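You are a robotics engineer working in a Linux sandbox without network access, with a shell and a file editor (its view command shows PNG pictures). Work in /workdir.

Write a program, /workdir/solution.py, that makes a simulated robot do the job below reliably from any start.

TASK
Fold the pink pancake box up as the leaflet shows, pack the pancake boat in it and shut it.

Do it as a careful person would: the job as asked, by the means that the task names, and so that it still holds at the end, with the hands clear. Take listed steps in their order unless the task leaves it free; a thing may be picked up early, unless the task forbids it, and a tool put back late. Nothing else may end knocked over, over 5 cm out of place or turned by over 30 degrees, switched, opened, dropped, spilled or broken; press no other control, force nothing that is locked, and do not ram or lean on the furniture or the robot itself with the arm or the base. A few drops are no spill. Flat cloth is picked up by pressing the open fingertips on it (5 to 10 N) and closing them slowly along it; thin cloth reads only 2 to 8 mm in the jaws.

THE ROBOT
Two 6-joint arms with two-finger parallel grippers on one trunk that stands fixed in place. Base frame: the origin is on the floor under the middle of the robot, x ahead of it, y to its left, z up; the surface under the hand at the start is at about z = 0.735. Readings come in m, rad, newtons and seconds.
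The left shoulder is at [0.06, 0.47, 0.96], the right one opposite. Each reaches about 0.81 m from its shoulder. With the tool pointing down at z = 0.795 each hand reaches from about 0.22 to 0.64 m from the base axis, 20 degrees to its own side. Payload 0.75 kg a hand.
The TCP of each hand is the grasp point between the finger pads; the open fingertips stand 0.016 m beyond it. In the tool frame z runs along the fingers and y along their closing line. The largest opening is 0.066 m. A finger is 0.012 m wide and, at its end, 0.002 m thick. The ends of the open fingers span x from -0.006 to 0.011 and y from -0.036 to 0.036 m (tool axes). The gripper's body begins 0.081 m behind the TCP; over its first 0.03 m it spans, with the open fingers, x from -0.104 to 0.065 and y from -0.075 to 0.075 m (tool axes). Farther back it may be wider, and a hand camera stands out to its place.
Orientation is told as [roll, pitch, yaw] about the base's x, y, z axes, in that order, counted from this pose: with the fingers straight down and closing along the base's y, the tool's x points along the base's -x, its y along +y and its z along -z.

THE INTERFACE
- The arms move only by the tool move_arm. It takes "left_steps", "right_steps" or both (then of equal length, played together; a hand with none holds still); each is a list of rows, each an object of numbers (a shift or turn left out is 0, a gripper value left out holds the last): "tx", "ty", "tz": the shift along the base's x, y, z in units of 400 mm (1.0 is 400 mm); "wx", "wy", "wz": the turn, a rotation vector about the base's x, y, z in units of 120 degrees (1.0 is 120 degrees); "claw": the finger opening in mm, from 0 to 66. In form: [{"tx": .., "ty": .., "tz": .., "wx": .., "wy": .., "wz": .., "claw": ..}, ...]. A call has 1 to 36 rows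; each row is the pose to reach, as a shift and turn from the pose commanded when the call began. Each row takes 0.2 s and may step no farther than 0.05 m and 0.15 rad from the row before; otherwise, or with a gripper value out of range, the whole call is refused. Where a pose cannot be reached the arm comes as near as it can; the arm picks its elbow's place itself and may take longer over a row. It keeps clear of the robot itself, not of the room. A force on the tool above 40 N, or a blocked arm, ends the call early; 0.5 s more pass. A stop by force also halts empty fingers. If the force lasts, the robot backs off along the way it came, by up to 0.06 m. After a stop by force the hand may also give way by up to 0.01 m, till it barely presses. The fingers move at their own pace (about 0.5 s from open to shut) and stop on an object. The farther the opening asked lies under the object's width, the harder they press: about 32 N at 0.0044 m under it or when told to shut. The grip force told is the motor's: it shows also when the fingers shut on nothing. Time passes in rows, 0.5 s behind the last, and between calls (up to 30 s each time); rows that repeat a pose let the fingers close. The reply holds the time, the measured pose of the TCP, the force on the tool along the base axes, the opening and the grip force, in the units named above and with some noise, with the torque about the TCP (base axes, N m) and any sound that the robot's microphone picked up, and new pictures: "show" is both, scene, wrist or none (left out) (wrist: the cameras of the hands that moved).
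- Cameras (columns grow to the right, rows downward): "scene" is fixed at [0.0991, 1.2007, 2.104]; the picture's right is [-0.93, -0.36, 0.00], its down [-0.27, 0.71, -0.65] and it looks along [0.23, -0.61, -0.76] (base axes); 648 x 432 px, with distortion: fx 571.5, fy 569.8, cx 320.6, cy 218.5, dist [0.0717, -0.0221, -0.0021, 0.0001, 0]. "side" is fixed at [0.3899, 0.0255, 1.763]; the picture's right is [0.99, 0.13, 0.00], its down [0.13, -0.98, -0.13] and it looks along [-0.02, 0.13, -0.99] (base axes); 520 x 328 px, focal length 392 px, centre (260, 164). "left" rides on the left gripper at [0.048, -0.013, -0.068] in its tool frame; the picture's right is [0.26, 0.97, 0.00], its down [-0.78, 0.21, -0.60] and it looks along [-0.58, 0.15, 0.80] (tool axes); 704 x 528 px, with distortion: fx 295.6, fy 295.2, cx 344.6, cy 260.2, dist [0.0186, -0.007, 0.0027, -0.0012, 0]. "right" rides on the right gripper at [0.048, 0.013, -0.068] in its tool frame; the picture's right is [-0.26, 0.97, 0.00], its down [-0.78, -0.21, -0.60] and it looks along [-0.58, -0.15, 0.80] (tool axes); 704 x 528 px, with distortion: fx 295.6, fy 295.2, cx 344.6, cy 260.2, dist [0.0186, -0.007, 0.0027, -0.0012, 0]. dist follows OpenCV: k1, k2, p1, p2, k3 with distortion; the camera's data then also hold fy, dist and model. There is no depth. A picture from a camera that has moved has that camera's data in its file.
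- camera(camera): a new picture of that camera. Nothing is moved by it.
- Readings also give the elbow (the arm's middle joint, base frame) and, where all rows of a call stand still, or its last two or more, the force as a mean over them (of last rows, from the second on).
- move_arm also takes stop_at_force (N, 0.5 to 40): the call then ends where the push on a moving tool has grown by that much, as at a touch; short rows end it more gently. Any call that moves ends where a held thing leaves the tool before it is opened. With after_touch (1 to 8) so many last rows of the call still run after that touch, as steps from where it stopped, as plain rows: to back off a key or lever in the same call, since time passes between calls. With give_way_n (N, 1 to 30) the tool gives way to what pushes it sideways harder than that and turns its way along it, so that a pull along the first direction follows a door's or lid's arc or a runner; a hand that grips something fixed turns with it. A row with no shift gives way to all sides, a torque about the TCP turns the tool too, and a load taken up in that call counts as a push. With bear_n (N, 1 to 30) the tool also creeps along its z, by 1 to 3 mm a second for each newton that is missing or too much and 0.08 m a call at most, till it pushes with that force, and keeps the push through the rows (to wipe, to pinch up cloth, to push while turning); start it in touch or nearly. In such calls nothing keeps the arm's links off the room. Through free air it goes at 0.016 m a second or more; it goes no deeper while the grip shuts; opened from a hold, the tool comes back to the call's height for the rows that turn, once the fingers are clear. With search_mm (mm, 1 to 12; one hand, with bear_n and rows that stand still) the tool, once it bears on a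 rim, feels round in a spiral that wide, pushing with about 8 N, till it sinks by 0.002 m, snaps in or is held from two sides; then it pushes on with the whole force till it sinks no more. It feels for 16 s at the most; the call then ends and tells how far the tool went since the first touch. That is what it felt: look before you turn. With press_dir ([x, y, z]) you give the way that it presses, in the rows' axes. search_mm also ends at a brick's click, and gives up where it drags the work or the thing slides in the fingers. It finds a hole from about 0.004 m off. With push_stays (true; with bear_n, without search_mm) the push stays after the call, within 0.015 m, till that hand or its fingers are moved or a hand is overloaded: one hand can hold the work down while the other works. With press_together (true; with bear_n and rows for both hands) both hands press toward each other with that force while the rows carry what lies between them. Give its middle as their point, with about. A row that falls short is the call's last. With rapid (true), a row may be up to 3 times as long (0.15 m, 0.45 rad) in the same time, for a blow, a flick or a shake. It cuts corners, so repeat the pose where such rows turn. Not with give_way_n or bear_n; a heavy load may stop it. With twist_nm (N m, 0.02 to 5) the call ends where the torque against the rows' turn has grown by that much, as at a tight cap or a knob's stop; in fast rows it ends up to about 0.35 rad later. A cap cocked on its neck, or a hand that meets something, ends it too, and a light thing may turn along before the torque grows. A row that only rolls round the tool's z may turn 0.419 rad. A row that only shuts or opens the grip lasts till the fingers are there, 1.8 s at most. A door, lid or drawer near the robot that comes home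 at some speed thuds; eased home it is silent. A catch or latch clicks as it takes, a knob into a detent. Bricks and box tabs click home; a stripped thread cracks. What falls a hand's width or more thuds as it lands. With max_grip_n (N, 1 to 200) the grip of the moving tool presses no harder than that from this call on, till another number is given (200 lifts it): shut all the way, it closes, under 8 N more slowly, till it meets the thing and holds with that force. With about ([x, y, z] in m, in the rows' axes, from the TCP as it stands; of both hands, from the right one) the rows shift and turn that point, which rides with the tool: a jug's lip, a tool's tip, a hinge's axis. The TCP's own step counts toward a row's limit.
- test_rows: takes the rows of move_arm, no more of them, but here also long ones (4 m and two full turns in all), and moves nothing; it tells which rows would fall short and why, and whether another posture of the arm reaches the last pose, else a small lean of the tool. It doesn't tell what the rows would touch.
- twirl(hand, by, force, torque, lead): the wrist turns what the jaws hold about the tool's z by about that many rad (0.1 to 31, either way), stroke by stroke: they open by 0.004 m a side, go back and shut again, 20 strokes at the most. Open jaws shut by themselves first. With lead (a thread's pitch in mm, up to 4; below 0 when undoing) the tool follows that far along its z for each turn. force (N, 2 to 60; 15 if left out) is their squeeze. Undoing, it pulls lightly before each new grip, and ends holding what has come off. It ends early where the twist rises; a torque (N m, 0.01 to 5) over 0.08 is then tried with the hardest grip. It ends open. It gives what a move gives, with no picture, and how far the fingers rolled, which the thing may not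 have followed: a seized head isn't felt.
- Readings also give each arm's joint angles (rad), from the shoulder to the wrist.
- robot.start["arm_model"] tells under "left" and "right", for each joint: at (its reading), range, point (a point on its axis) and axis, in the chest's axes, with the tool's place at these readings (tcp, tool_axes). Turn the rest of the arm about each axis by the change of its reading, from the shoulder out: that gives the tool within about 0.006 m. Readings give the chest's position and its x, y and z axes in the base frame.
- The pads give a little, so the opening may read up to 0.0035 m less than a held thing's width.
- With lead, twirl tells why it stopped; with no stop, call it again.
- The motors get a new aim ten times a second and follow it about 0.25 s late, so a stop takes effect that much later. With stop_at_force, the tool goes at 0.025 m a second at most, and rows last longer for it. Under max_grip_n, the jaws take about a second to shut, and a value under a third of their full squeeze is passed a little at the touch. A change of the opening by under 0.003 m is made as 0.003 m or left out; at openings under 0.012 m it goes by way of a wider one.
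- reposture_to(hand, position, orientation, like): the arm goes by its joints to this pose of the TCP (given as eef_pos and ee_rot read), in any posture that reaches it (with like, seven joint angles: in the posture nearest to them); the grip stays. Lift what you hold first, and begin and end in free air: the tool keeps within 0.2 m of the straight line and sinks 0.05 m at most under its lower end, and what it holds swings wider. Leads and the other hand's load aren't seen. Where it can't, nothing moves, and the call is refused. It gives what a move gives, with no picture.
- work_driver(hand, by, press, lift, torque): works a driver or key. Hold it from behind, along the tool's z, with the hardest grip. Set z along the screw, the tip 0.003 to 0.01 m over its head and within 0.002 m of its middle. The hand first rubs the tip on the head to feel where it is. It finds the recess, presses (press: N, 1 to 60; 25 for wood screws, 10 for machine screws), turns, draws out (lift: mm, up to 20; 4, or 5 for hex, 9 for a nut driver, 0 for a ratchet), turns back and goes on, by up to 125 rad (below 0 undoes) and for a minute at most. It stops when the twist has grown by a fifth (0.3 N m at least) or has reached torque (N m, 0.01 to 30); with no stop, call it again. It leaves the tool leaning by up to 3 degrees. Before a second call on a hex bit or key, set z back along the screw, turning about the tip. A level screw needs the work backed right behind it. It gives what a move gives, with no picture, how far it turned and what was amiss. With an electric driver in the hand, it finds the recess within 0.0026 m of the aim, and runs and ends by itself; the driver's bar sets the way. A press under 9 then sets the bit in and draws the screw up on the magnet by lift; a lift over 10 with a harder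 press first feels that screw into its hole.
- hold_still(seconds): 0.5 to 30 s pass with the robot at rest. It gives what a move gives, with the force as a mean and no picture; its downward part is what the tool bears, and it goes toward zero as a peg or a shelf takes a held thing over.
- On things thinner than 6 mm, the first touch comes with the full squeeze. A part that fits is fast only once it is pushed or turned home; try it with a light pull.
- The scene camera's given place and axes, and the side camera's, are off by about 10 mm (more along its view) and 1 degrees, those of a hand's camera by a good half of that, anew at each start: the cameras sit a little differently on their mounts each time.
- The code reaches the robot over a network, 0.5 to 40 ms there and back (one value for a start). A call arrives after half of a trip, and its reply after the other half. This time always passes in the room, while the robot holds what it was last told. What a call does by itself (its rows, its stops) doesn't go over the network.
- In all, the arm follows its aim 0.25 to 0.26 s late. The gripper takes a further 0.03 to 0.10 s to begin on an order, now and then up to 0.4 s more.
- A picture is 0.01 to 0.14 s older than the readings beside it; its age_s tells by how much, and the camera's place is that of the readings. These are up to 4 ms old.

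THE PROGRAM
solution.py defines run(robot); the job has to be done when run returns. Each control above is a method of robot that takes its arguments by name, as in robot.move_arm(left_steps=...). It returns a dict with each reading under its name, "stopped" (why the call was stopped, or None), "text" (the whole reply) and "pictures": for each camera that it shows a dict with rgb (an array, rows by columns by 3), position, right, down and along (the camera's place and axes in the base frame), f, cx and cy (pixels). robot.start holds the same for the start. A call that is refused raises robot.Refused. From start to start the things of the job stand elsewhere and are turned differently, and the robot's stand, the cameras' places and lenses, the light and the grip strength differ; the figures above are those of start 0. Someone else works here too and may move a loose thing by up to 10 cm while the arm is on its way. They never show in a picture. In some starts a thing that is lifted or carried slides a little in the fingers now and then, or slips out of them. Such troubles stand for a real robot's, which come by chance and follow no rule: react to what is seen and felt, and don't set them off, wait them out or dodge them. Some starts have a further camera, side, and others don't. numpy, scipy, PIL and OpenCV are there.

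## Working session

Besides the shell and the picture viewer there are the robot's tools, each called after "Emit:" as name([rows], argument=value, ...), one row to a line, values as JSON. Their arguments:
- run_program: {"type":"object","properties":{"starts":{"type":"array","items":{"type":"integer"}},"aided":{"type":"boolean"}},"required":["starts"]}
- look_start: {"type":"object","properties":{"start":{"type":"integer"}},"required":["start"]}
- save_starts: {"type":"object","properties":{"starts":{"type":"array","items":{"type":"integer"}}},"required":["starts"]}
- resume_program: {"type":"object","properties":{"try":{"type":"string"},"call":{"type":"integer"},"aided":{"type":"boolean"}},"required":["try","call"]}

Start 0 reads:
t: 0.0
left_eef_pos: [0.3459, 0.4061, 0.9892]
left_ee_rot: [0.005, 0.011, -0.002]
left_wrist_force: [0.1, -0.1, 0.2]
left_wrist_torque: [0.0, 0.03, -0.03]
left_width: 0.0661
left_gripper_force: 0.1
left_joint angles: [0.222, -0.18, 0.0, 2.009, -0.002, 1.323, 0.22]
left_elbow: [0.065, 0.4689, 1.2659]
right_eef_pos: [0.2871, -0.0222, 1.0416]
right_ee_rot: [-0.016, 0.009, 0.007]
right_wrist_force: [-0.6, -0.3, -0.5]
right_wrist_torque: [0.02, -0.01, -0.02]
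right_width: 0.0661
right_gripper_force: 0.0
right_joint angles: [1.101, 0.569, 0.0, 0.799, 0.002, 1.791, 1.094]
right_elbow: [0.156, -0.2809, 1.181]
chest position: [0.0001, -0.0, 0.9601]
chest axes: [[1.0, 0.0, 0.0], [0.0, 1.0, 0.0], [0.0, 0.0, 1.0]]
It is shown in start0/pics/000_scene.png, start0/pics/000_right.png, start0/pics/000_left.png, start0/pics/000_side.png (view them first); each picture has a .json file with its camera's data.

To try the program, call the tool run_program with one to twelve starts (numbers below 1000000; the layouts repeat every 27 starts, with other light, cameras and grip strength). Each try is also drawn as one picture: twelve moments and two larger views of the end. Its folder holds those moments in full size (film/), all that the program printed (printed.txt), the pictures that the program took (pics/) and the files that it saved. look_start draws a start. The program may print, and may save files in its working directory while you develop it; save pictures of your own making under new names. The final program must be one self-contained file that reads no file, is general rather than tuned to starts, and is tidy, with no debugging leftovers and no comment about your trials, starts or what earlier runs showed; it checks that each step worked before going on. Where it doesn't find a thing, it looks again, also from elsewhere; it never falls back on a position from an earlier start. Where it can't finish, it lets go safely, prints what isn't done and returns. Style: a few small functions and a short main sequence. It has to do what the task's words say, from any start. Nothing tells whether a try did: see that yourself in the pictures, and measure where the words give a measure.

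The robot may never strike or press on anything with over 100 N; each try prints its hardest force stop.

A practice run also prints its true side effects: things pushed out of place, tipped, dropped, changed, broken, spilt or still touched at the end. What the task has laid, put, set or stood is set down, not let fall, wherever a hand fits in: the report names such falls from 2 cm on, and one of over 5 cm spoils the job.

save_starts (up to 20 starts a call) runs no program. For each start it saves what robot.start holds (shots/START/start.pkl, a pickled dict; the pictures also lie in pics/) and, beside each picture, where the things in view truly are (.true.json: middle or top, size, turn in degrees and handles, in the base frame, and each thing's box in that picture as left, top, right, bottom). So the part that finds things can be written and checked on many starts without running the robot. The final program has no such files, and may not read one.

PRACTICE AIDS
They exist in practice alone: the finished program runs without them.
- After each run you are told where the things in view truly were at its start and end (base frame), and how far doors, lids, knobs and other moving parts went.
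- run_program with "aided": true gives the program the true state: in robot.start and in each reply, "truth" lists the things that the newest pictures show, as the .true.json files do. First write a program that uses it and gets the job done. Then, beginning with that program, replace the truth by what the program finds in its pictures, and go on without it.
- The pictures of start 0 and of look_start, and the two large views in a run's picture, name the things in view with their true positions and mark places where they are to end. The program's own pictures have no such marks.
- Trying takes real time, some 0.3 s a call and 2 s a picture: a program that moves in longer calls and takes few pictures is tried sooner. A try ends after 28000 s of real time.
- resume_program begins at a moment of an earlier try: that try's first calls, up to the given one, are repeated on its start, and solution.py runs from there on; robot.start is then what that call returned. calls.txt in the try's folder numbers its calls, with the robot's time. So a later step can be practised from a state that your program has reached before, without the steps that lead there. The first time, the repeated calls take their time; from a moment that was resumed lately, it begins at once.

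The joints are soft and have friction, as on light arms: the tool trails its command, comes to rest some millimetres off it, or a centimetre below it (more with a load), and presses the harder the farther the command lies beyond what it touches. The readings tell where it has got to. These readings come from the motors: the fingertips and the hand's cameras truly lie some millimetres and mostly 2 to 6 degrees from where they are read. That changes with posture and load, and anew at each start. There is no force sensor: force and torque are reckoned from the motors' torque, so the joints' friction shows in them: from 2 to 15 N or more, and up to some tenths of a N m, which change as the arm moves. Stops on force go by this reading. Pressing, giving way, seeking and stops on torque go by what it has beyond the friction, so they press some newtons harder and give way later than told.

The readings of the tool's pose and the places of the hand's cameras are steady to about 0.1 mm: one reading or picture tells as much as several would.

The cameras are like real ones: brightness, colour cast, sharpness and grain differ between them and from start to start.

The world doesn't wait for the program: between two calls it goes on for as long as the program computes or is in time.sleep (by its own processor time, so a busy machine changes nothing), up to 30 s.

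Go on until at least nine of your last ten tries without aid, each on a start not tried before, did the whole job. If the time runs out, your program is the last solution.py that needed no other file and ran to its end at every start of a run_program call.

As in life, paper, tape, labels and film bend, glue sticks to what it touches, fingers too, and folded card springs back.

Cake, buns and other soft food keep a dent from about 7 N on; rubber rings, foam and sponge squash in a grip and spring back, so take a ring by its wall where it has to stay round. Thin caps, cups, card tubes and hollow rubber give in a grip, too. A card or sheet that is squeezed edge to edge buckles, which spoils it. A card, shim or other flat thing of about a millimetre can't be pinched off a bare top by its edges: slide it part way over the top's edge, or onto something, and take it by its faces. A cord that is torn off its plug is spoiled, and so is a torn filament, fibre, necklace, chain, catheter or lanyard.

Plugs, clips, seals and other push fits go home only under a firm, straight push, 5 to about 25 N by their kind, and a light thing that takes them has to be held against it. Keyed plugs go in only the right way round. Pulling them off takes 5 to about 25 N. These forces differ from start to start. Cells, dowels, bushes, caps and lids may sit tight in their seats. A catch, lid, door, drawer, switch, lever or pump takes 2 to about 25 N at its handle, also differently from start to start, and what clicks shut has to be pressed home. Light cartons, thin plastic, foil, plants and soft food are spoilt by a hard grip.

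```bash
cd /workdir; ls -laR . | head -50; cat start0/pics/*.json; nproc; free -g; python3 -c "import numpy, scipy, cv2, PIL; print(numpy.__version__, scipy.__version__, cv2.__version__, PIL.__version__)"; python3 --version
```

```text
.:
total 16
drwxr-xr-x  4 agent agent 4096 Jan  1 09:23 .
drwxr-xr-x 22 root  root  4096 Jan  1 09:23 ..
drwxr-xr-x  2 agent agent 4096 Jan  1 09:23 pics
drwxr-xr-x  3 agent agent 4096 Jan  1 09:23 start0

./pics:
total 8
drwxr-xr-x 2 agent agent 4096 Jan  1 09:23 .
drwxr-xr-x 4 agent agent 4096 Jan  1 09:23 ..

./start0:
total 12
drwxr-xr-x 3 agent agent 4096 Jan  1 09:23 .
drwxr-xr-x 4 agent agent 4096 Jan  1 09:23 ..
drwxr-xr-x 2 agent agent 4096 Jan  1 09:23 pics

./start0/pics:
total 1524
drwxr-xr-x 2 agent agent   4096 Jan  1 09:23 .
drwxr-xr-x 3 agent agent   4096 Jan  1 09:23 ..
-rw-r--r-- 1 agent agent    273 Jan  1  1970 000_left.json
-rw-r--r-- 1 agent agent 431535 Jan  1  1970 000_left.png
-rw-r--r-- 1 agent agent    279 Jan  1  1970 000_right.json
-rw-r--r-- 1 agent agent 429172 Jan  1  1970 000_right.png
-rw-r--r-- 1 agent agent    276 Jan  1  1970 000_scene.json
-rw-r--r-- 1 agent agent 384912 Jan  1  1970 000_scene.png
-rw-r--r-- 1 agent agent    194 Jan  1  1970 000_side.json
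-rw-r--r-- 1 agent agent 282750 Jan  1  1970 000_side.png
{"position": [0.299, 0.393, 1.0585], "right": [-0.2524, 0.9676, 0.0063], "down": [0.782, 0.2001, 0.5902], "along": [0.5699, 0.1538, -0.8071], "f": 295.6, "cx": 344.6, "cy": 260.2, "fy": 295.2, "dist": [0.0186, -0.007, 0.0027, -0.0012, 0], "model": "radial", "age_s": 0.025}{"position": [0.2397, -0.0084, 1.1094], "right": [0.2515, 0.9677, -0.0172], "down": [0.7811, -0.1924, 0.5941], "along": [0.5716, -0.1629, -0.8042], "f": 295.6, "cx": 344.6, "cy": 260.2, "fy": 295.2, "dist": [0.0186, -0.007, 0.0027, -0.0012, 0], "model": "radial", "age_s": 0.028}{"position": [0.0991, 1.2007, 2.104], "right": [-0.9348, -0.3552, 0.0], "down": [-0.2694, 0.709, -0.6517], "along": [0.2315, -0.6092, -0.7585], "f": 571.5, "cx": 320.6, "cy": 218.5, "fy": 569.8, "dist": [0.0717, -0.0221, -0.0021, 0.0001, 0], "model": "radial", "age_s": 0.021}{"position": [0.3899, 0.0255, 1.763], "right": [0.9916, 0.129, 0.0], "down": [0.1279, -0.9832, -0.1299], "along": [-0.0168, 0.1288, -0.9915], "f": 391.8, "cx": 260.0, "cy": 164.0, "age_s": 0.04}2
               total        used        free      shared  buff/cache   available
Mem:               3           0           3           0           0           3
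Swap:              0           0           0
2.3.5 1.16.1 4.12.0 12.3.0
Python 3.13.15
```

View /workdir/start0/pics/000_scene.png

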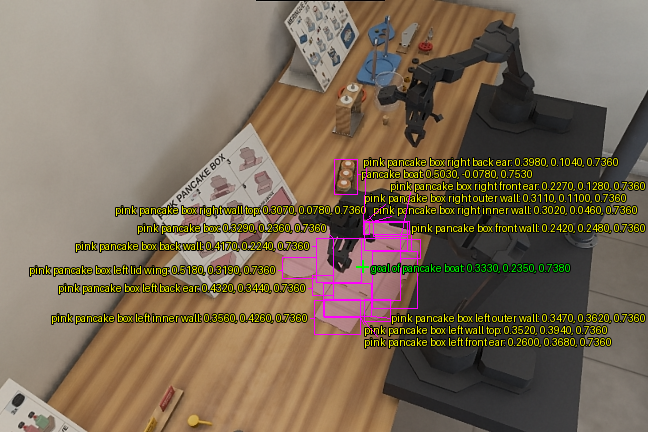

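View /workdir/start0/pics/000_right.png

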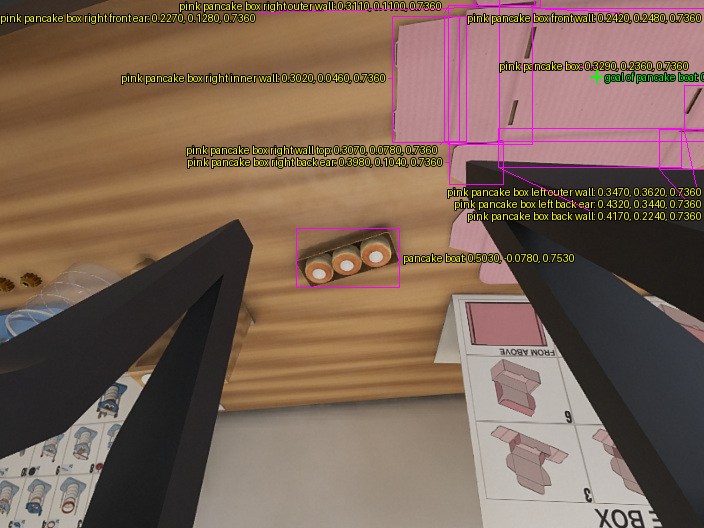

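View /workdir/start0/pics/000_left.png

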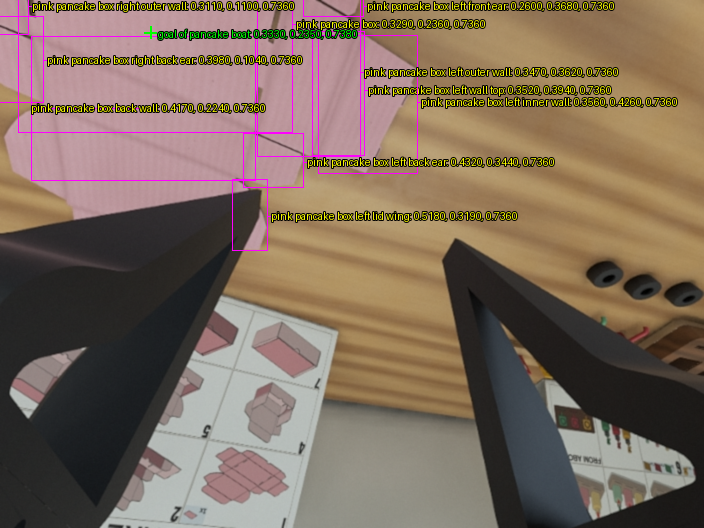

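View /workdir/start0/pics/000_side.png

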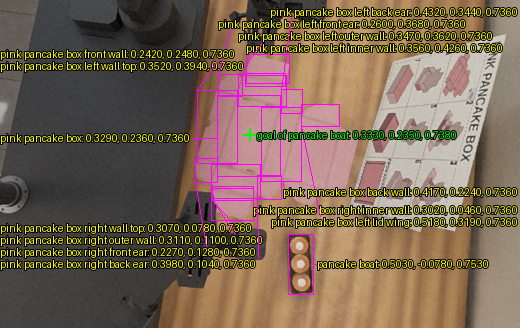

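Emit:
save_starts(starts=[0,1,2,3,4,5,6,7,8,9,10,11,12,13,14,15,16,17,18,19])

```text
shots/0: start.pkl, pics/000_scene.true.json, pics/000_right.true.json, pics/000_left.true.json, pics/000_side.true.json
shots/1: start.pkl, pics/000_scene.true.json, pics/000_right.true.json, pics/000_left.true.json, pics/000_side.true.json
shots/2: start.pkl, pics/000_scene.true.json, pics/000_right.true.json, pics/000_left.true.json, pics/000_side.true.json
shots/3: start.pkl, pics/000_scene.true.json, pics/000_right.true.json, pics/000_left.true.json, pics/000_side.true.json
shots/4: start.pkl, pics/000_scene.true.json, pics/000_right.true.json, pics/000_left.true.json, pics/000_side.true.json
shots/5: start.pkl, pics/000_scene.true.json, pics/000_right.true.json, pics/000_left.true.json, pics/000_side.true.json
shots/6: start.pkl, pics/000_scene.true.json, pics/000_right.true.json, pics/000_left.true.json, pics/000_side.true.json
shots/7: start.pkl, pics/000_scene.true.json, pics/000_right.true.json, pics/000_left.true.json, pics/000_side.true.json
shots/8: start.pkl, pics/000_scene.true.json, pics/000_right.true.json, pics/000_left.true.json, pics/000_side.true.json
shots/9: start.pkl, pics/000_scene.true.json, pics/000_right.true.json, pics/000_left.true.json, pics/000_side.true.json
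shots/10: start.pkl, pics/000_scene.true.json, pics/000_right.true.json, pics/000_left.true.json, pics/000_side.true.json
shots/11: start.pkl, pics/000_scene.true.json, pics/000_right.true.json, pics/000_left.true.json, pics/000_side.true.json
shots/12: start.pkl, pics/000_scene.true.json, pics/000_right.true.json, pics/000_left.true.json, pics/000_side.true.json
shots/13: start.pkl, pics/000_scene.true.json, pics/000_right.true.json, pics/000_left.true.json, pics/000_side.true.json
shots/14: start.pkl, pics/000_scene.true.json, pics/000_right.true.json, pics/000_left.true.json, pics/000_side.true.json
shots/15: start.pkl, pics/000_scene.true.json, pics/000_right.true.json, pics/000_left.true.json, pics/000_side.true.json
shots/16: start.pkl, pics/000_scene.true.json, pics/000_right.true.json, pics/000_left.true.json, pics/000_side.true.json
shots/17: start.pkl, pics/000_scene.true.json, pics/000_right.true.json, pics/000_left.true.json, pics/000_side.true.json
shots/18: start.pkl, pics/000_scene.true.json, pics/000_right.true.json, pics/000_left.true.json, pics/000_side.true.json
shots/19: start.pkl, pics/000_scene.true.json, pics/000_right.true.json, pics/000_left.true.json, pics/000_side.true.json
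```

Emit:
save_starts(starts=[20,21,22,23,24,25,26])

```text
shots/20: start.pkl, pics/000_scene.true.json, pics/000_right.true.json, pics/000_left.true.json, pics/000_side.true.json
shots/21: start.pkl, pics/000_scene.true.json, pics/000_right.true.json, pics/000_left.true.json, pics/000_side.true.json
shots/22: start.pkl, pics/000_scene.true.json, pics/000_right.true.json, pics/000_left.true.json, pics/000_side.true.json
shots/23: start.pkl, pics/000_scene.true.json, pics/000_right.true.json, pics/000_left.true.json, pics/000_side.true.json
shots/24: start.pkl, pics/000_scene.true.json, pics/000_right.true.json, pics/000_left.true.json, pics/000_side.true.json
shots/25: start.pkl, pics/000_scene.true.json, pics/000_right.true.json, pics/000_left.true.json, pics/000_side.true.json
shots/26: start.pkl, pics/000_scene.true.json, pics/000_right.true.json, pics/000_left.true.json, pics/000_side.true.json
```

```bash
cd /workdir; ls shots/0 shots/0/pics; cat shots/0/pics/000_side.true.json; echo; python3 -c "
import pickle
s=pickle.load(open('shots/0/start.pkl','rb'))
for k,v in s.items():
    if k=='pictures':
        for c,p in v.items(): print(c,{a:(b if a!='rgb' else b.shape) for a,b in p.items()})
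    else: print(k,':',v)
"
```

```text
shots/0:
pics
start.pkl

shots/0/pics:
000_left.json
000_left.png
000_left.true.json
000_right.json
000_right.png
000_right.true.json
000_scene.json
000_scene.png
000_scene.true.json
000_side.json
000_side.png
000_side.true.json
{"time_s": 0.0, "things": [{"name": "pink pancake box", "centre": [0.329, 0.236, 0.736], "size": [0.196, 0.118, 0.003], "yaw": -98.0, "tilt": 0, "foot_top_z": [0.735, 0.738], "box": [217, 95, 280, 176]}, {"name": "pancake boat", "centre": [0.503, -0.078, 0.753], "size": [0.146, 0.056, 0.036], "yaw": -80.0, "tilt": 0, "foot_top_z": [0.735, 0.771], "box": [288, 234, 313, 294]}, {"name": "pink pancake box inside", "top": [0.333, 0.235, 0.738], "size": [0.152, 0.091], "yaw": -98.0}, {"name": "pink pancake box left wall top", "centre": [0.352, 0.394, 0.736], "moves": "turns", "axis": [0.99, -0.14, 0.0], "pivot": [0.351, 0.391, 0.736], "now": 0.0, "shut_open": [90.0, 0.0], "box": [245, 73, 285, 86]}, {"name": "pink pancake box left inner wall", "centre": [0.356, 0.426, 0.736], "handles": [[0.359, 0.446, 0.736]], "moves": "turns", "axis": [0.99, -0.14, 0.0], "pivot": [0.352, 0.397, 0.736], "now": 0.0, "shut_open": [90.0, 0.0], "box": [246, 54, 289, 83]}, {"name": "pink pancake box left outer wall", "centre": [0.347, 0.362, 0.736], "moves": "turns", "axis": [0.99, -0.14, 0.0], "pivot": [0.343, 0.333, 0.736], "now": -0.0, "shut_open": [90.0, 0.0], "box": [238, 75, 286, 106]}, {"name": "pink pancake box left front ear", "centre": [0.26, 0.368, 0.736], "handles": [[0.267, 0.388, 0.736]], "moves": "turns", "axis": [0.99, -0.14, 0.0], "pivot": [0.255, 0.342, 0.736], "now": -0.0, "shut_open": [90.0, 0.0], "box": [218, 74, 242, 96]}, {"name": "pink pancake box left back ear", "centre": [0.432, 0.344, 0.736], "handles": [[0.431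, 0.365, 0.736]], "moves": "turns", "axis": [0.99, -0.14, 0.0], "pivot": [0.43, 0.317, 0.736], "now": 0.0, "shut_open": [90.0, 0.0], "box": [281, 89, 302, 113]}, {"name": "pink pancake box right inner wall", "centre": [0.302, 0.046, 0.736], "handles": [[0.3, 0.026, 0.736]], "moves": "turns", "axis": [-0.99, 0.14, 0.0], "pivot": [0.306, 0.074, 0.736], "now": 0.0, "shut_open": [90.0, 0.0], "box": [211, 188, 253, 220]}, {"name": "pink pancake box front wall", "centre": [0.242, 0.248, 0.736], "moves": "turns", "axis": [0.14, 0.99, 0.0], "pivot": [0.271, 0.244, 0.736], "now": 0.0, "shut_open": [90.0, 0.0], "box": [197, 90, 237, 163]}, {"name": "pink pancake box left lid wing", "centre": [0.518, 0.319, 0.736], "handles": [[0.533, 0.336, 0.736]], "moves": "turns", "axis": [0.99, -0.14, 0.0], "pivot": [0.513, 0.298, 0.736], "now": 0.0, "shut_open": [90.0, 0.0], "box": [301, 104, 339, 126]}, {"name": "pink pancake box back wall", "centre": [0.417, 0.224, 0.736], "moves": "turns", "axis": [-0.14, -0.99, 0.0], "pivot": [0.388, 0.228, 0.736], "now": -0.0, "shut_open": [90.0, 0.0], "box": [261, 107, 301, 181]}, {"name": "pink pancake box right wall top", "centre": [0.307, 0.078, 0.736], "moves": "turns", "axis": [-0.99, 0.14, 0.0], "pivot": [0.307, 0.081, 0.736], "now": 0.0, "shut_open": [90.0, 0.0], "box": [212, 186, 253, 200]}, {"name": "pink pancake box right outer wall", "centre": [0.311, 0.11, 0.736], "moves": "turns", "axis": [-0.99, 0.14, 0.0], "pivot": [0.316, 0.139, 0.736], "now": -0.0, "shut_open": [90.0, 0.0], "box": [211, 164, 260, 198]}, {"name": "pink pancake box right front ear", "centre": [0.227, 0.128, 0.736], "handles": [[0.228, 0.107, 0.736]], "moves": "turns", "axis": [-0.99, 0.14, 0.0], "pivot": [0.228, 0.154, 0.736], "now": -0.0, "shut_open": [90.0, 0.0], "box":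 [195, 158, 217, 182]}, {"name": "pink pancake box right back ear", "centre": [0.398, 0.104, 0.736], "handles": [[0.391, 0.084, 0.736]], "moves": "turns", "axis": [-0.99, 0.14, 0.0], "pivot": [0.404, 0.129, 0.736], "now": 0.0, "shut_open": [90.0, 0.0], "box": [257, 175, 281, 199]}]}
stopped : None
text : t: 0.0
left_eef_pos: [0.3459, 0.4061, 0.9892]
left_ee_rot: [0.005, 0.011, -0.002]
left_wrist_force: [0.1, -0.1, 0.2]
left_wrist_torque: [0.0, 0.03, -0.03]
left_width: 0.0661
left_gripper_force: 0.1
left_joint angles: [0.222, -0.18, 0.0, 2.009, -0.002, 1.323, 0.22]
left_elbow: [0.065, 0.4689, 1.2659]
right_eef_pos: [0.2871, -0.0222, 1.0416]
right_ee_rot: [-0.016, 0.009, 0.007]
right_wrist_force: [-0.6, -0.3, -0.5]
right_wrist_torque: [0.02, -0.01, -0.02]
right_width: 0.0661
right_gripper_force: 0.0
right_joint angles: [1.101, 0.569, 0.0, 0.799, 0.002, 1.791, 1.094]
right_elbow: [0.156, -0.2809, 1.181]
chest position: [0.0001, -0.0, 0.9601]
chest axes: [[1.0, 0.0, 0.0], [0.0, 1.0, 0.0], [0.0, 0.0, 1.0]]
t : 0.0
left_eef_pos : [0.3459, 0.4061, 0.9892]
left_ee_rot : [0.005, 0.011, -0.002]
left_wrist_force : [0.1, -0.1, 0.2]
left_wrist_torque : [0.0, 0.03, -0.03]
left_width : 0.0661
left_gripper_force : 0.1
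left_joint angles : [0.222, -0.18, 0.0, 2.009, -0.002, 1.323, 0.22]
left_elbow : [0.065, 0.4689, 1.2659]
right_eef_pos : [0.2871, -0.0222, 1.0416]
right_ee_rot : [-0.016, 0.009, 0.007]
right_wrist_force : [-0.6, -0.3, -0.5]
right_wrist_torque : [0.02, -0.01, -0.02]
right_width : 0.0661
right_gripper_force : 0.0
right_joint angles : [1.101, 0.569, 0.0, 0.799, 0.002, 1.791, 1.094]
right_elbow : [0.156, -0.2809, 1.181]
chest position : [0.0001, -0.0, 0.9601]
chest axes : [[1.0, 0.0, 0.0], [0.0, 1.0, 0.0], [0.0, 0.0, 1.0]]
scene {'position': array([0.0991, 1.2007, 2.104 ]), 'right': array([-0.9348, -0.3552,  0.    ]), 'down': array([-0.2694,  0.709 , -0.6517]), 'along': array([ 0.2315, -0.6092, -0.7585]), 'f': 571.5, 'cx': 320.6, 'cy': 218.5, 'fy': 569.8, 'dist': array([ 0.0717, -0.0221, -0.0021,  0.0001,  0.    ]), 'model': 'radial', 'age_s': 0.021, 'rgb': (432, 648, 3)}
right {'position': array([ 0.2397, -0.0084,  1.1094]), 'right': array([ 0.2515,  0.9677, -0.0172]), 'down': array([ 0.7811, -0.1924,  0.5941]), 'along': array([ 0.5716, -0.1629, -0.8042]), 'f': 295.6, 'cx': 344.6, 'cy': 260.2, 'fy': 295.2, 'dist': array([ 0.0186, -0.007 ,  0.0027, -0.0012,  0.    ]), 'model': 'radial', 'age_s': 0.028, 'rgb': (528, 704, 3)}
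left {'position': array([0.299 , 0.393 , 1.0585]), 'right': array([-0.2524,  0.9676,  0.0063]), 'down': array([0.782 , 0.2001, 0.5902]), 'along': array([ 0.5699,  0.1538, -0.8071]), 'f': 295.6, 'cx': 344.6, 'cy': 260.2, 'fy': 295.2, 'dist': array([ 0.0186, -0.007 ,  0.0027, -0.0012,  0.    ]), 'model': 'radial', 'age_s': 0.025, 'rgb': (528, 704, 3)}
side {'position': array([0.3899, 0.0255, 1.763 ]), 'right': array([0.9916, 0.129 , 0.    ]), 'down': array([ 0.1279, -0.9832, -0.1299]), 'along': array([-0.0168,  0.1288, -0.9915]), 'f': 391.8, 'cx': 260.0, 'cy': 164.0, 'age_s': 0.04, 'rgb': (328, 520, 3)}
arm_model : {'left': {'at': [0.22113, -0.17907, 0.0, 2.00887, -0.00244, 1.32313, 0.21904], 'range': [[-3.05433, 3.05433], [-1.81514, 1.22173], [0.0, 0.0], [0.03491, 3.10669], [-3.05433, 3.05433], [-1.8326, 2.19911], [-3.05433, 3.05433]], 'point': [[0.06, 0.47, -0.048], [0.06, 0.47, 0.0], [0.06, 0.47, 0.0], [0.065, 0.4689, 0.3058], [0.2537, 0.4265, 0.2546], [0.348, 0.4053, 0.229], [0.3469, 0.4058, 0.1242]], 'axis': [[0.0, 0.0, -1.0], [0.2194, 0.9756, 0.0], [0.0, 0.0, 0.0], [0.2194, 0.9756, 0.0], [-0.9431, 0.2121, 0.2562], [0.22, 0.9755, 0.0024], [0.0106, -0.0048, 0.9999]], 'slides': [False, False, False, False, False, False, False], 'tcp': [0.3459, 0.4062, 0.0292], 'tool_axes': [[-1.0, 0.0019, 0.0098], [0.002, 1.0, 0.0048], [-0.0098, 0.0048, -0.9999]]}, 'right': {'at': [1.10113, 0.5681, 0.0, 0.79988, 0.00105, 1.79088, 1.09432], 'range': [[-3.05433, 3.05433], [-1.81514, 1.22173], [0.0, 0.0], [0.03491, 3.10669], [-3.05433, 3.05433], [-1.8326, 2.19911], [-3.05433, 3.05433]], 'point': [[0.06, -0.47, -0.048], [0.06, -0.47, 0.0], [0.06, -0.47, 0.0], [0.1558, -0.2813, 0.2208], [0.2445, -0.1066, 0.2611], [0.2888, -0.0193, 0.2813], [0.2879, -0.0208, 0.1765]], 'axis': [[0.0, 0.0, 1.0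], [-0.8917, 0.4526, 0.0], [0.0, 0.0, 0.0], [-0.8917, 0.4526, 0.0], [0.4434, 0.8734, 0.2014], [-0.8918, 0.4524, 0.001], [-0.0087, -0.015, -0.9999]], 'slides': [False, False, False, False, False, False, False], 'tcp': [0.2871, -0.0223, 0.0815], 'tool_axes': [[-0.9999, -0.0062, 0.008], [-0.0063, 0.9999, -0.0149], [-0.0079, -0.015, -0.9999]]}}
```

```bash
cd /workdir; mkdir -p tmp; cat > tmp/mont.py <<'E'
import sys,cv2,numpy as np
def mont(files,out,cols=3,scale=1.0):
    ims=[cv2.imread(f) for f in files]
    h=max(i.shape[0] for i in ims); w=max(i.shape[1] for i in ims)
    rows=(len(ims)+cols-1)//cols
    M=np.zeros((rows*h,cols*w,3),np.uint8)
    for k,(i,f) in enumerate(zip(ims,files)):
        r,c=divmod(k,cols)
        M[r*h:r*h+i.shape[0],c*w:c*w+i.shape[1]]=i
        cv2.putText(M,'/'.join(f.split('/')[-3:]),(c*w+3,r*h+14),0,0.5,(0,255,255),1)
    if scale!=1: M=cv2.resize(M,None,fx=scale,fy=scale,interpolation=cv2.INTER_AREA if scale<1 else cv2.INTER_CUBIC)
    cv2.imwrite(out,M)
if __name__=='__main__':
    mont(sys.argv[4:],sys.argv[1],int(sys.argv[2]),float(sys.argv[3]))
E
python3 tmp/mont.py tmp/a.png 3 1 shots/{0..8}/pics/000_side.png
python3 - <<'E'
import json,glob,pickle
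for s in range(27):
    T={}
    for f in glob.glob(f'/workdir/shots/{s}/pics/*.true.json'):
        for t in json.load(open(f))['things']: T[t['name']]=t
    st=pickle.load(open(f'/workdir/shots/{s}/start.pkl','rb'))
    b=T['pink pancake box'];p=T.get('pancake boat')
    print(s,b['centre'],b['size'],b['yaw'],'|',p and (p['centre'],p['size'],p['yaw']),list(st['pictures']),len(T), st['chest position'], st['left_eef_pos'], st['right_eef_pos'])
E
```

```text
0 [0.329, 0.236, 0.736] [0.196, 0.118, 0.003] -98.0 | ([0.503, -0.078, 0.753], [0.146, 0.056, 0.036], -80.0) ['scene', 'right', 'left', 'side'] 16 [0.0001, -0.0, 0.9601] [0.3459, 0.4061, 0.9892] [0.2871, -0.0222, 1.0416]
1 [0.364, 0.126, 0.736] [0.196, 0.118, 0.003] -83.0 | ([0.552, -0.194, 0.753], [0.146, 0.056, 0.036], 110.0) ['scene', 'right', 'left', 'side'] 16 [0.0002, -0.0, 0.96] [0.3486, 0.2303, 1.0369] [0.327, -0.1312, 1.031]
2 [0.41, 0.187, 0.736] [0.196, 0.118, 0.003] -61.0 | ([0.555, -0.137, 0.753], [0.146, 0.056, 0.036], 1.0) ['scene', 'right', 'left', 'side'] 16 [0.0, -0.0, 0.96] [0.3529, 0.2242, 1.0493] [0.35, -0.0437, 1.03]
3 [0.319, 0.164, 0.736] [0.196, 0.118, 0.003] -64.0 | ([0.505, -0.126, 0.753], [0.146, 0.056, 0.036], 19.0) ['scene', 'right', 'left', 'side'] 16 [-0.0001, 0.0001, 0.9601] [0.4435, 0.3393, 1.0246] [0.3406, -0.0895, 1.0122]
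4 [0.341, 0.18, 0.736] [0.196, 0.118, 0.003] -69.0 | ([0.49, -0.142, 0.753], [0.146, 0.056, 0.036], -173.0) ['scene', 'right', 'left', 'side'] 16 [-0.0, -0.0001, 0.9599] [0.3452, 0.2351, 1.0529] [0.3466, -0.0645, 1.0006]
5 [0.333, 0.238, 0.736] [0.196, 0.118, 0.003] -60.0 | ([0.505, -0.105, 0.753], [0.146, 0.056, 0.036], -77.0) ['scene', 'right', 'left', 'side'] 16 [0.0, 0.0001, 0.9599] [0.3908, 0.3457, 1.0565] [0.2866, -0.0335, 1.0559]
6 [0.312, 0.163, 0.736] [0.196, 0.118, 0.003] -116.0 | ([0.488, -0.161, 0.753], [0.146, 0.056, 0.036], 76.0) ['scene', 'right', 'left', 'side'] 16 [-0.0001, -0.0001, 0.9601] [0.359, 0.2129, 1.0363] [0.3429, -0.0817, 1.0055]
7 [0.306, -0.038, 0.736] [0.196, 0.118, 0.003] -75.0 | ([0.481, -0.283, 0.753], [0.146, 0.056, 0.036], -101.0) ['scene', 'right', 'left', 'side'] 16 [0.0003, 0.0001, 0.96] [0.3509, 0.0298, 1.0084] [0.4111, -0.3072, 1.0277]
8 [0.347, -0.001, 0.736] [0.196, 0.118, 0.003] -94.0 | ([0.487, -0.269, 0.753], [0.146, 0.056, 0.036], -60.0) ['scene', 'right', 'left', 'side'] 16 [-0.0, 0.0001, 0.9602] [0.3354, 0.1089, 1.0338] [0.3741, -0.2423, 0.9787]
9 [0.319, 0.094, 0.736] [0.196, 0.118, 0.003] -94.0 | ([0.505, -0.176, 0.753], [0.146, 0.056, 0.036], -10.0) ['scene', 'right', 'left', 'side'] 16 [0.0001, -0.0001, 0.96] [0.3692, 0.1955, 0.997] [0.3281, -0.1295, 0.9937]
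10 [0.305, 0.002, 0.736] [0.196, 0.118, 0.003] -92.0 | ([0.484, -0.24, 0.753], [0.146, 0.056, 0.036], 55.0) ['scene', 'right', 'left', 'side'] 16 [-0.0, 0.0, 0.9599] [0.3394, 0.097, 1.0469] [0.3321, -0.254, 1.0551]
11 [0.384, 0.145, 0.736] [0.196, 0.118, 0.003] -82.0 | ([0.534, -0.209, 0.753], [0.146, 0.056, 0.036], 98.0) ['scene', 'right', 'left', 'side'] 16 [-0.0001, -0.0, 0.9602] [0.4223, 0.2872, 1.0105] [0.2819, -0.061, 1.0553]
12 [0.315, 0.059, 0.736] [0.196, 0.118, 0.003] -52.0 | ([0.497, -0.224, 0.753], [0.146, 0.056, 0.036], -84.0) ['scene', 'right', 'left', 'side'] 16 [-0.0001, 0.0001, 0.9601] [0.2749, 0.089, 1.0683] [0.39, -0.1471, 0.9752]
13 [0.339, 0.23, 0.736] [0.196, 0.118, 0.003] -124.0 | ([0.494, -0.076, 0.753], [0.146, 0.056, 0.036], -178.0) ['scene', 'right', 'left', 'side'] 16 [0.0001, -0.0, 0.96] [0.4293, 0.3877, 1.0506] [0.2884, -0.0085, 1.0478]
14 [0.308, -0.013, 0.736] [0.196, 0.118, 0.003] -62.0 | ([0.472, -0.275, 0.753], [0.146, 0.056, 0.036], 104.0) ['scene', 'right', 'left', 'side'] 16 [0.0001, -0.0001, 0.9602] [0.34, 0.0917, 0.9867] [0.4384, -0.3108, 1.0427]
15 [0.329, 0.118, 0.736] [0.196, 0.118, 0.003] -117.0 | ([0.475, -0.196, 0.753], [0.146, 0.056, 0.036], -92.0) ['scene', 'right', 'left', 'side'] 16 [-0.0001, -0.0001, 0.9599] [0.3574, 0.2162, 1.0503] [0.3444, -0.0725, 0.9831]
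16 [0.315, 0.027, 0.736] [0.196, 0.118, 0.003] -66.0 | ([0.492, -0.247, 0.753], [0.146, 0.056, 0.036], 1.0) ['scene', 'right', 'left', 'side'] 16 [-0.0001, 0.0001, 0.9599] [0.2681, 0.1088, 1.0628] [0.3202, -0.1481, 1.0319]
17 [0.317, 0.054, 0.736] [0.196, 0.118, 0.003] -92.0 | ([0.507, -0.256, 0.753], [0.146, 0.056, 0.036], 41.0) ['scene', 'right', 'left', 'side'] 16 [0.0001, 0.0, 0.96] [0.2746, 0.088, 1.0614] [0.3095, -0.7343, 1.0616]
18 [0.332, 0.184, 0.736] [0.196, 0.118, 0.003] -99.0 | ([0.511, -0.114, 0.753], [0.146, 0.056, 0.036], -112.0) ['scene', 'right', 'left', 'side'] 15 [-0.0, -0.0, 0.9601] [0.3867, 0.2796, 1.0384] [0.3817, -0.6317, 0.9302]
19 [0.375, 0.23, 0.736] [0.196, 0.118, 0.003] -99.0 | ([0.5, -0.112, 0.753], [0.146, 0.056, 0.036], 26.0) ['scene', 'right', 'left', 'side'] 16 [-0.0001, 0.0001, 0.9601] [0.3667, 0.3181, 0.9808] [0.352, -0.004, 0.9666]
20 [0.336, 0.099, 0.736] [0.196, 0.118, 0.003] -112.0 | ([0.514, -0.147, 0.753], [0.146, 0.056, 0.036], 16.0) ['scene', 'right', 'left', 'side'] 16 [0.0001, 0.0001, 0.96] [0.3777, 0.1768, 0.9676] [0.3369, -0.1015, 0.9974]
21 [0.408, 0.269, 0.736] [0.196, 0.118, 0.003] -60.0 | ([0.574, -0.039, 0.753], [0.146, 0.056, 0.036], -173.0) ['scene', 'right', 'left', 'side'] 16 [0.0001, 0.0001, 0.9602] [0.3576, 0.3776, 1.0487] [0.3997, -0.5925, 0.9609]
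22 [0.307, 0.089, 0.736] [0.196, 0.118, 0.003] -94.0 | ([0.501, -0.169, 0.753], [0.146, 0.056, 0.036], -156.0) ['scene', 'right', 'left', 'side'] 16 [-0.0, 0.0002, 0.96] [0.3807, 0.1684, 0.9803] [0.3291, -0.1261, 0.9937]
23 [0.34, 0.016, 0.736] [0.196, 0.118, 0.003] -98.0 | ([0.513, -0.234, 0.753], [0.146, 0.056, 0.036], -32.0) ['scene', 'right', 'left', 'side'] 16 [0.0, 0.0002, 0.9602] [0.3465, 0.0644, 1.0019] [0.4232, -0.2561, 1.0032]
24 [0.324, 0.067, 0.736] [0.196, 0.118, 0.003] -84.0 | ([0.491, -0.21, 0.753], [0.146, 0.056, 0.036], 121.0) ['scene', 'right', 'left', 'side'] 16 [-0.0001, -0.0, 0.9601] [0.4249, 0.2254, 0.9891] [0.27, -0.1024, 1.0653]
25 [0.312, -0.05, 0.736] [0.196, 0.118, 0.003] -86.0 | ([0.461, -0.304, 0.753], [0.146, 0.056, 0.036], -78.0) ['scene', 'right', 'left', 'side'] 16 [-0.0, 0.0001, 0.96] [0.3503, 0.0324, 0.9848] [0.3852, -0.3425, 1.0379]
26 [0.351, 0.182, 0.736] [0.196, 0.118, 0.003] -106.0 | ([0.513, -0.067, 0.753], [0.146, 0.056, 0.036], 5.0) ['scene', 'right', 'left', 'side'] 16 [0.0, -0.0, 0.9599] [0.3647, 0.3246, 1.0262] [0.3469, -0.058, 0.9996]
```

View /workdir/tmp/a.png

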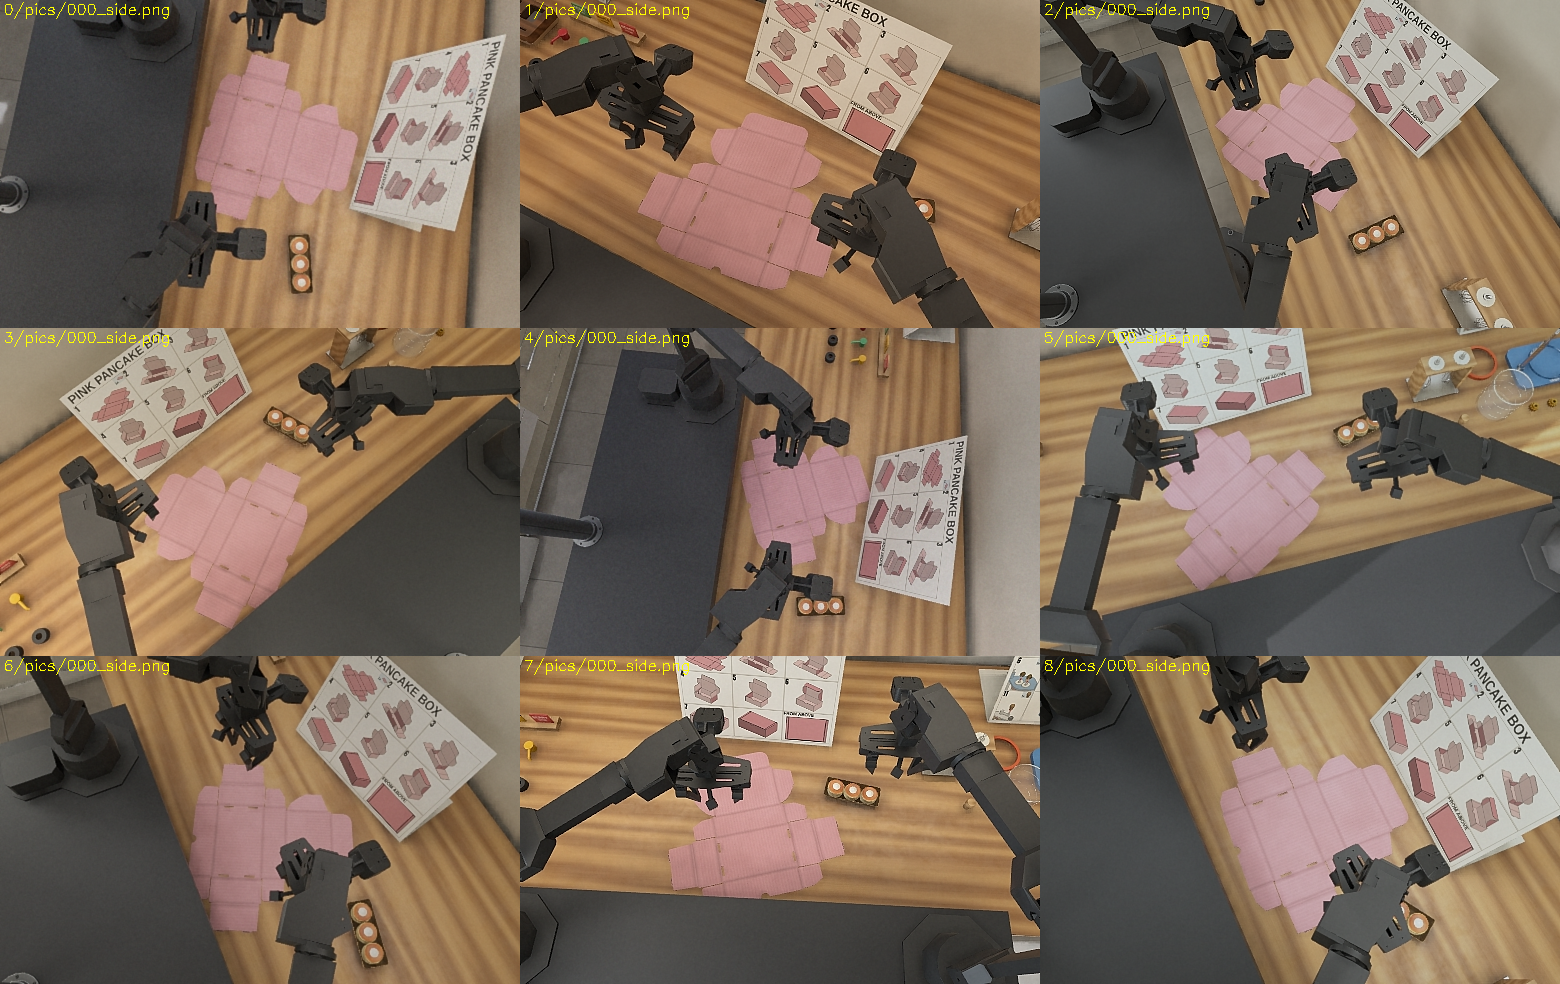

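```bash
cd /workdir; python3 tmp/mont.py tmp/a.png 3 0.8 shots/{1,2,7,8,9,10}/pics/000_left.png; python3 - <<'E'
import json,glob,pickle
import numpy as np
for s in [1,7,8,10]:
    T={}
    for f in glob.glob(f'/workdir/shots/{s}/pics/*.true.json'):
        for t in json.load(open(f))['things']: T[t['name']]=t
    print(s,list(T))
names={}
for s in range(27):
    T={}
    for f in glob.glob(f'/workdir/shots/{s}/pics/*.true.json'):
        for t in json.load(open(f))['things']: T[t['name']]=t
    c=np.array(T['pink pancake box']['centre'])
    ax=np.array(T['pink pancake box left outer wall']['pivot'])-np.array(T['pink pancake box right outer wall']['pivot']); ax/=np.linalg.norm(ax)
    u=np.array([ax[1],-ax[0],0])
    R=np.array([u,ax,[0,0,1]])
    for n,t in T.items():
        for k in ['centre','pivot','top']:
            if k in t and n!='pancake boat': names.setdefault((n,k),[]).append(R@(np.array(t[k])-c))
        if 'handles' in t: names.setdefault((n,'handle'),[]).append(R@(np.array(t['handles'][0])-c))
        if 'axis' in t: names.setdefault((n,'axis'),[]).append(R@(np.array(t['axis'])))
for k,v in sorted(names.items()): print(k,len(v),np.round(np.mean(v,0)*1000,1),np.round(np.std(v,0)*1000,1))
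E
```

```text
1 ['pink pancake box', 'pancake boat', 'pink pancake box inside', 'pink pancake box left outer wall', 'pink pancake box right inner wall', 'pink pancake box left wall top', 'pink pancake box left front ear', 'pink pancake box left inner wall', 'pink pancake box right wall top', 'pink pancake box left back ear', 'pink pancake box right front ear', 'pink pancake box right outer wall', 'pink pancake box front wall', 'pink pancake box back wall', 'pink pancake box left lid wing', 'pink pancake box right back ear']
7 ['pink pancake box', 'pancake boat', 'pink pancake box inside', 'pink pancake box back wall', 'pink pancake box left back ear', 'pink pancake box left outer wall', 'pink pancake box left wall top', 'pink pancake box lid', 'pink pancake box left lid wing', 'pink pancake box right inner wall', 'pink pancake box left inner wall', 'pink pancake box front wall', 'pink pancake box left front ear', 'pink pancake box right wall top', 'pink pancake box right back ear', 'pink pancake box right outer wall']
8 ['pink pancake box', 'pancake boat', 'pink pancake box inside', 'pink pancake box right inner wall', 'pink pancake box right wall top', 'pink pancake box right outer wall', 'pink pancake box right back ear', 'pink pancake box left outer wall', 'pink pancake box right front ear', 'pink pancake box left wall top', 'pink pancake box left front ear', 'pink pancake box right lid wing', 'pink pancake box left inner wall', 'pink pancake box left back ear', 'pink pancake box front wall', 'pink pancake box back wall']
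10 ['pink pancake box', 'pancake boat', 'pink pancake box inside', 'pink pancake box left outer wall', 'pink pancake box left back ear', 'pink pancake box left wall top', 'pink pancake box left inner wall', 'pink pancake box right inner wall', 'pink pancake box back wall', 'pink pancake box left front ear', 'pink pancake box right wall top', 'pink pancake box left lid wing', 'pink pancake box right outer wall', 'pink pancake box front wall', 'pink pancake box right back ear', 'pink pancake box lid']Traceback (most recent call last):
  File "<stdin>", line 14, in <module>
KeyError: 'pink pancake box right outer wall'
```

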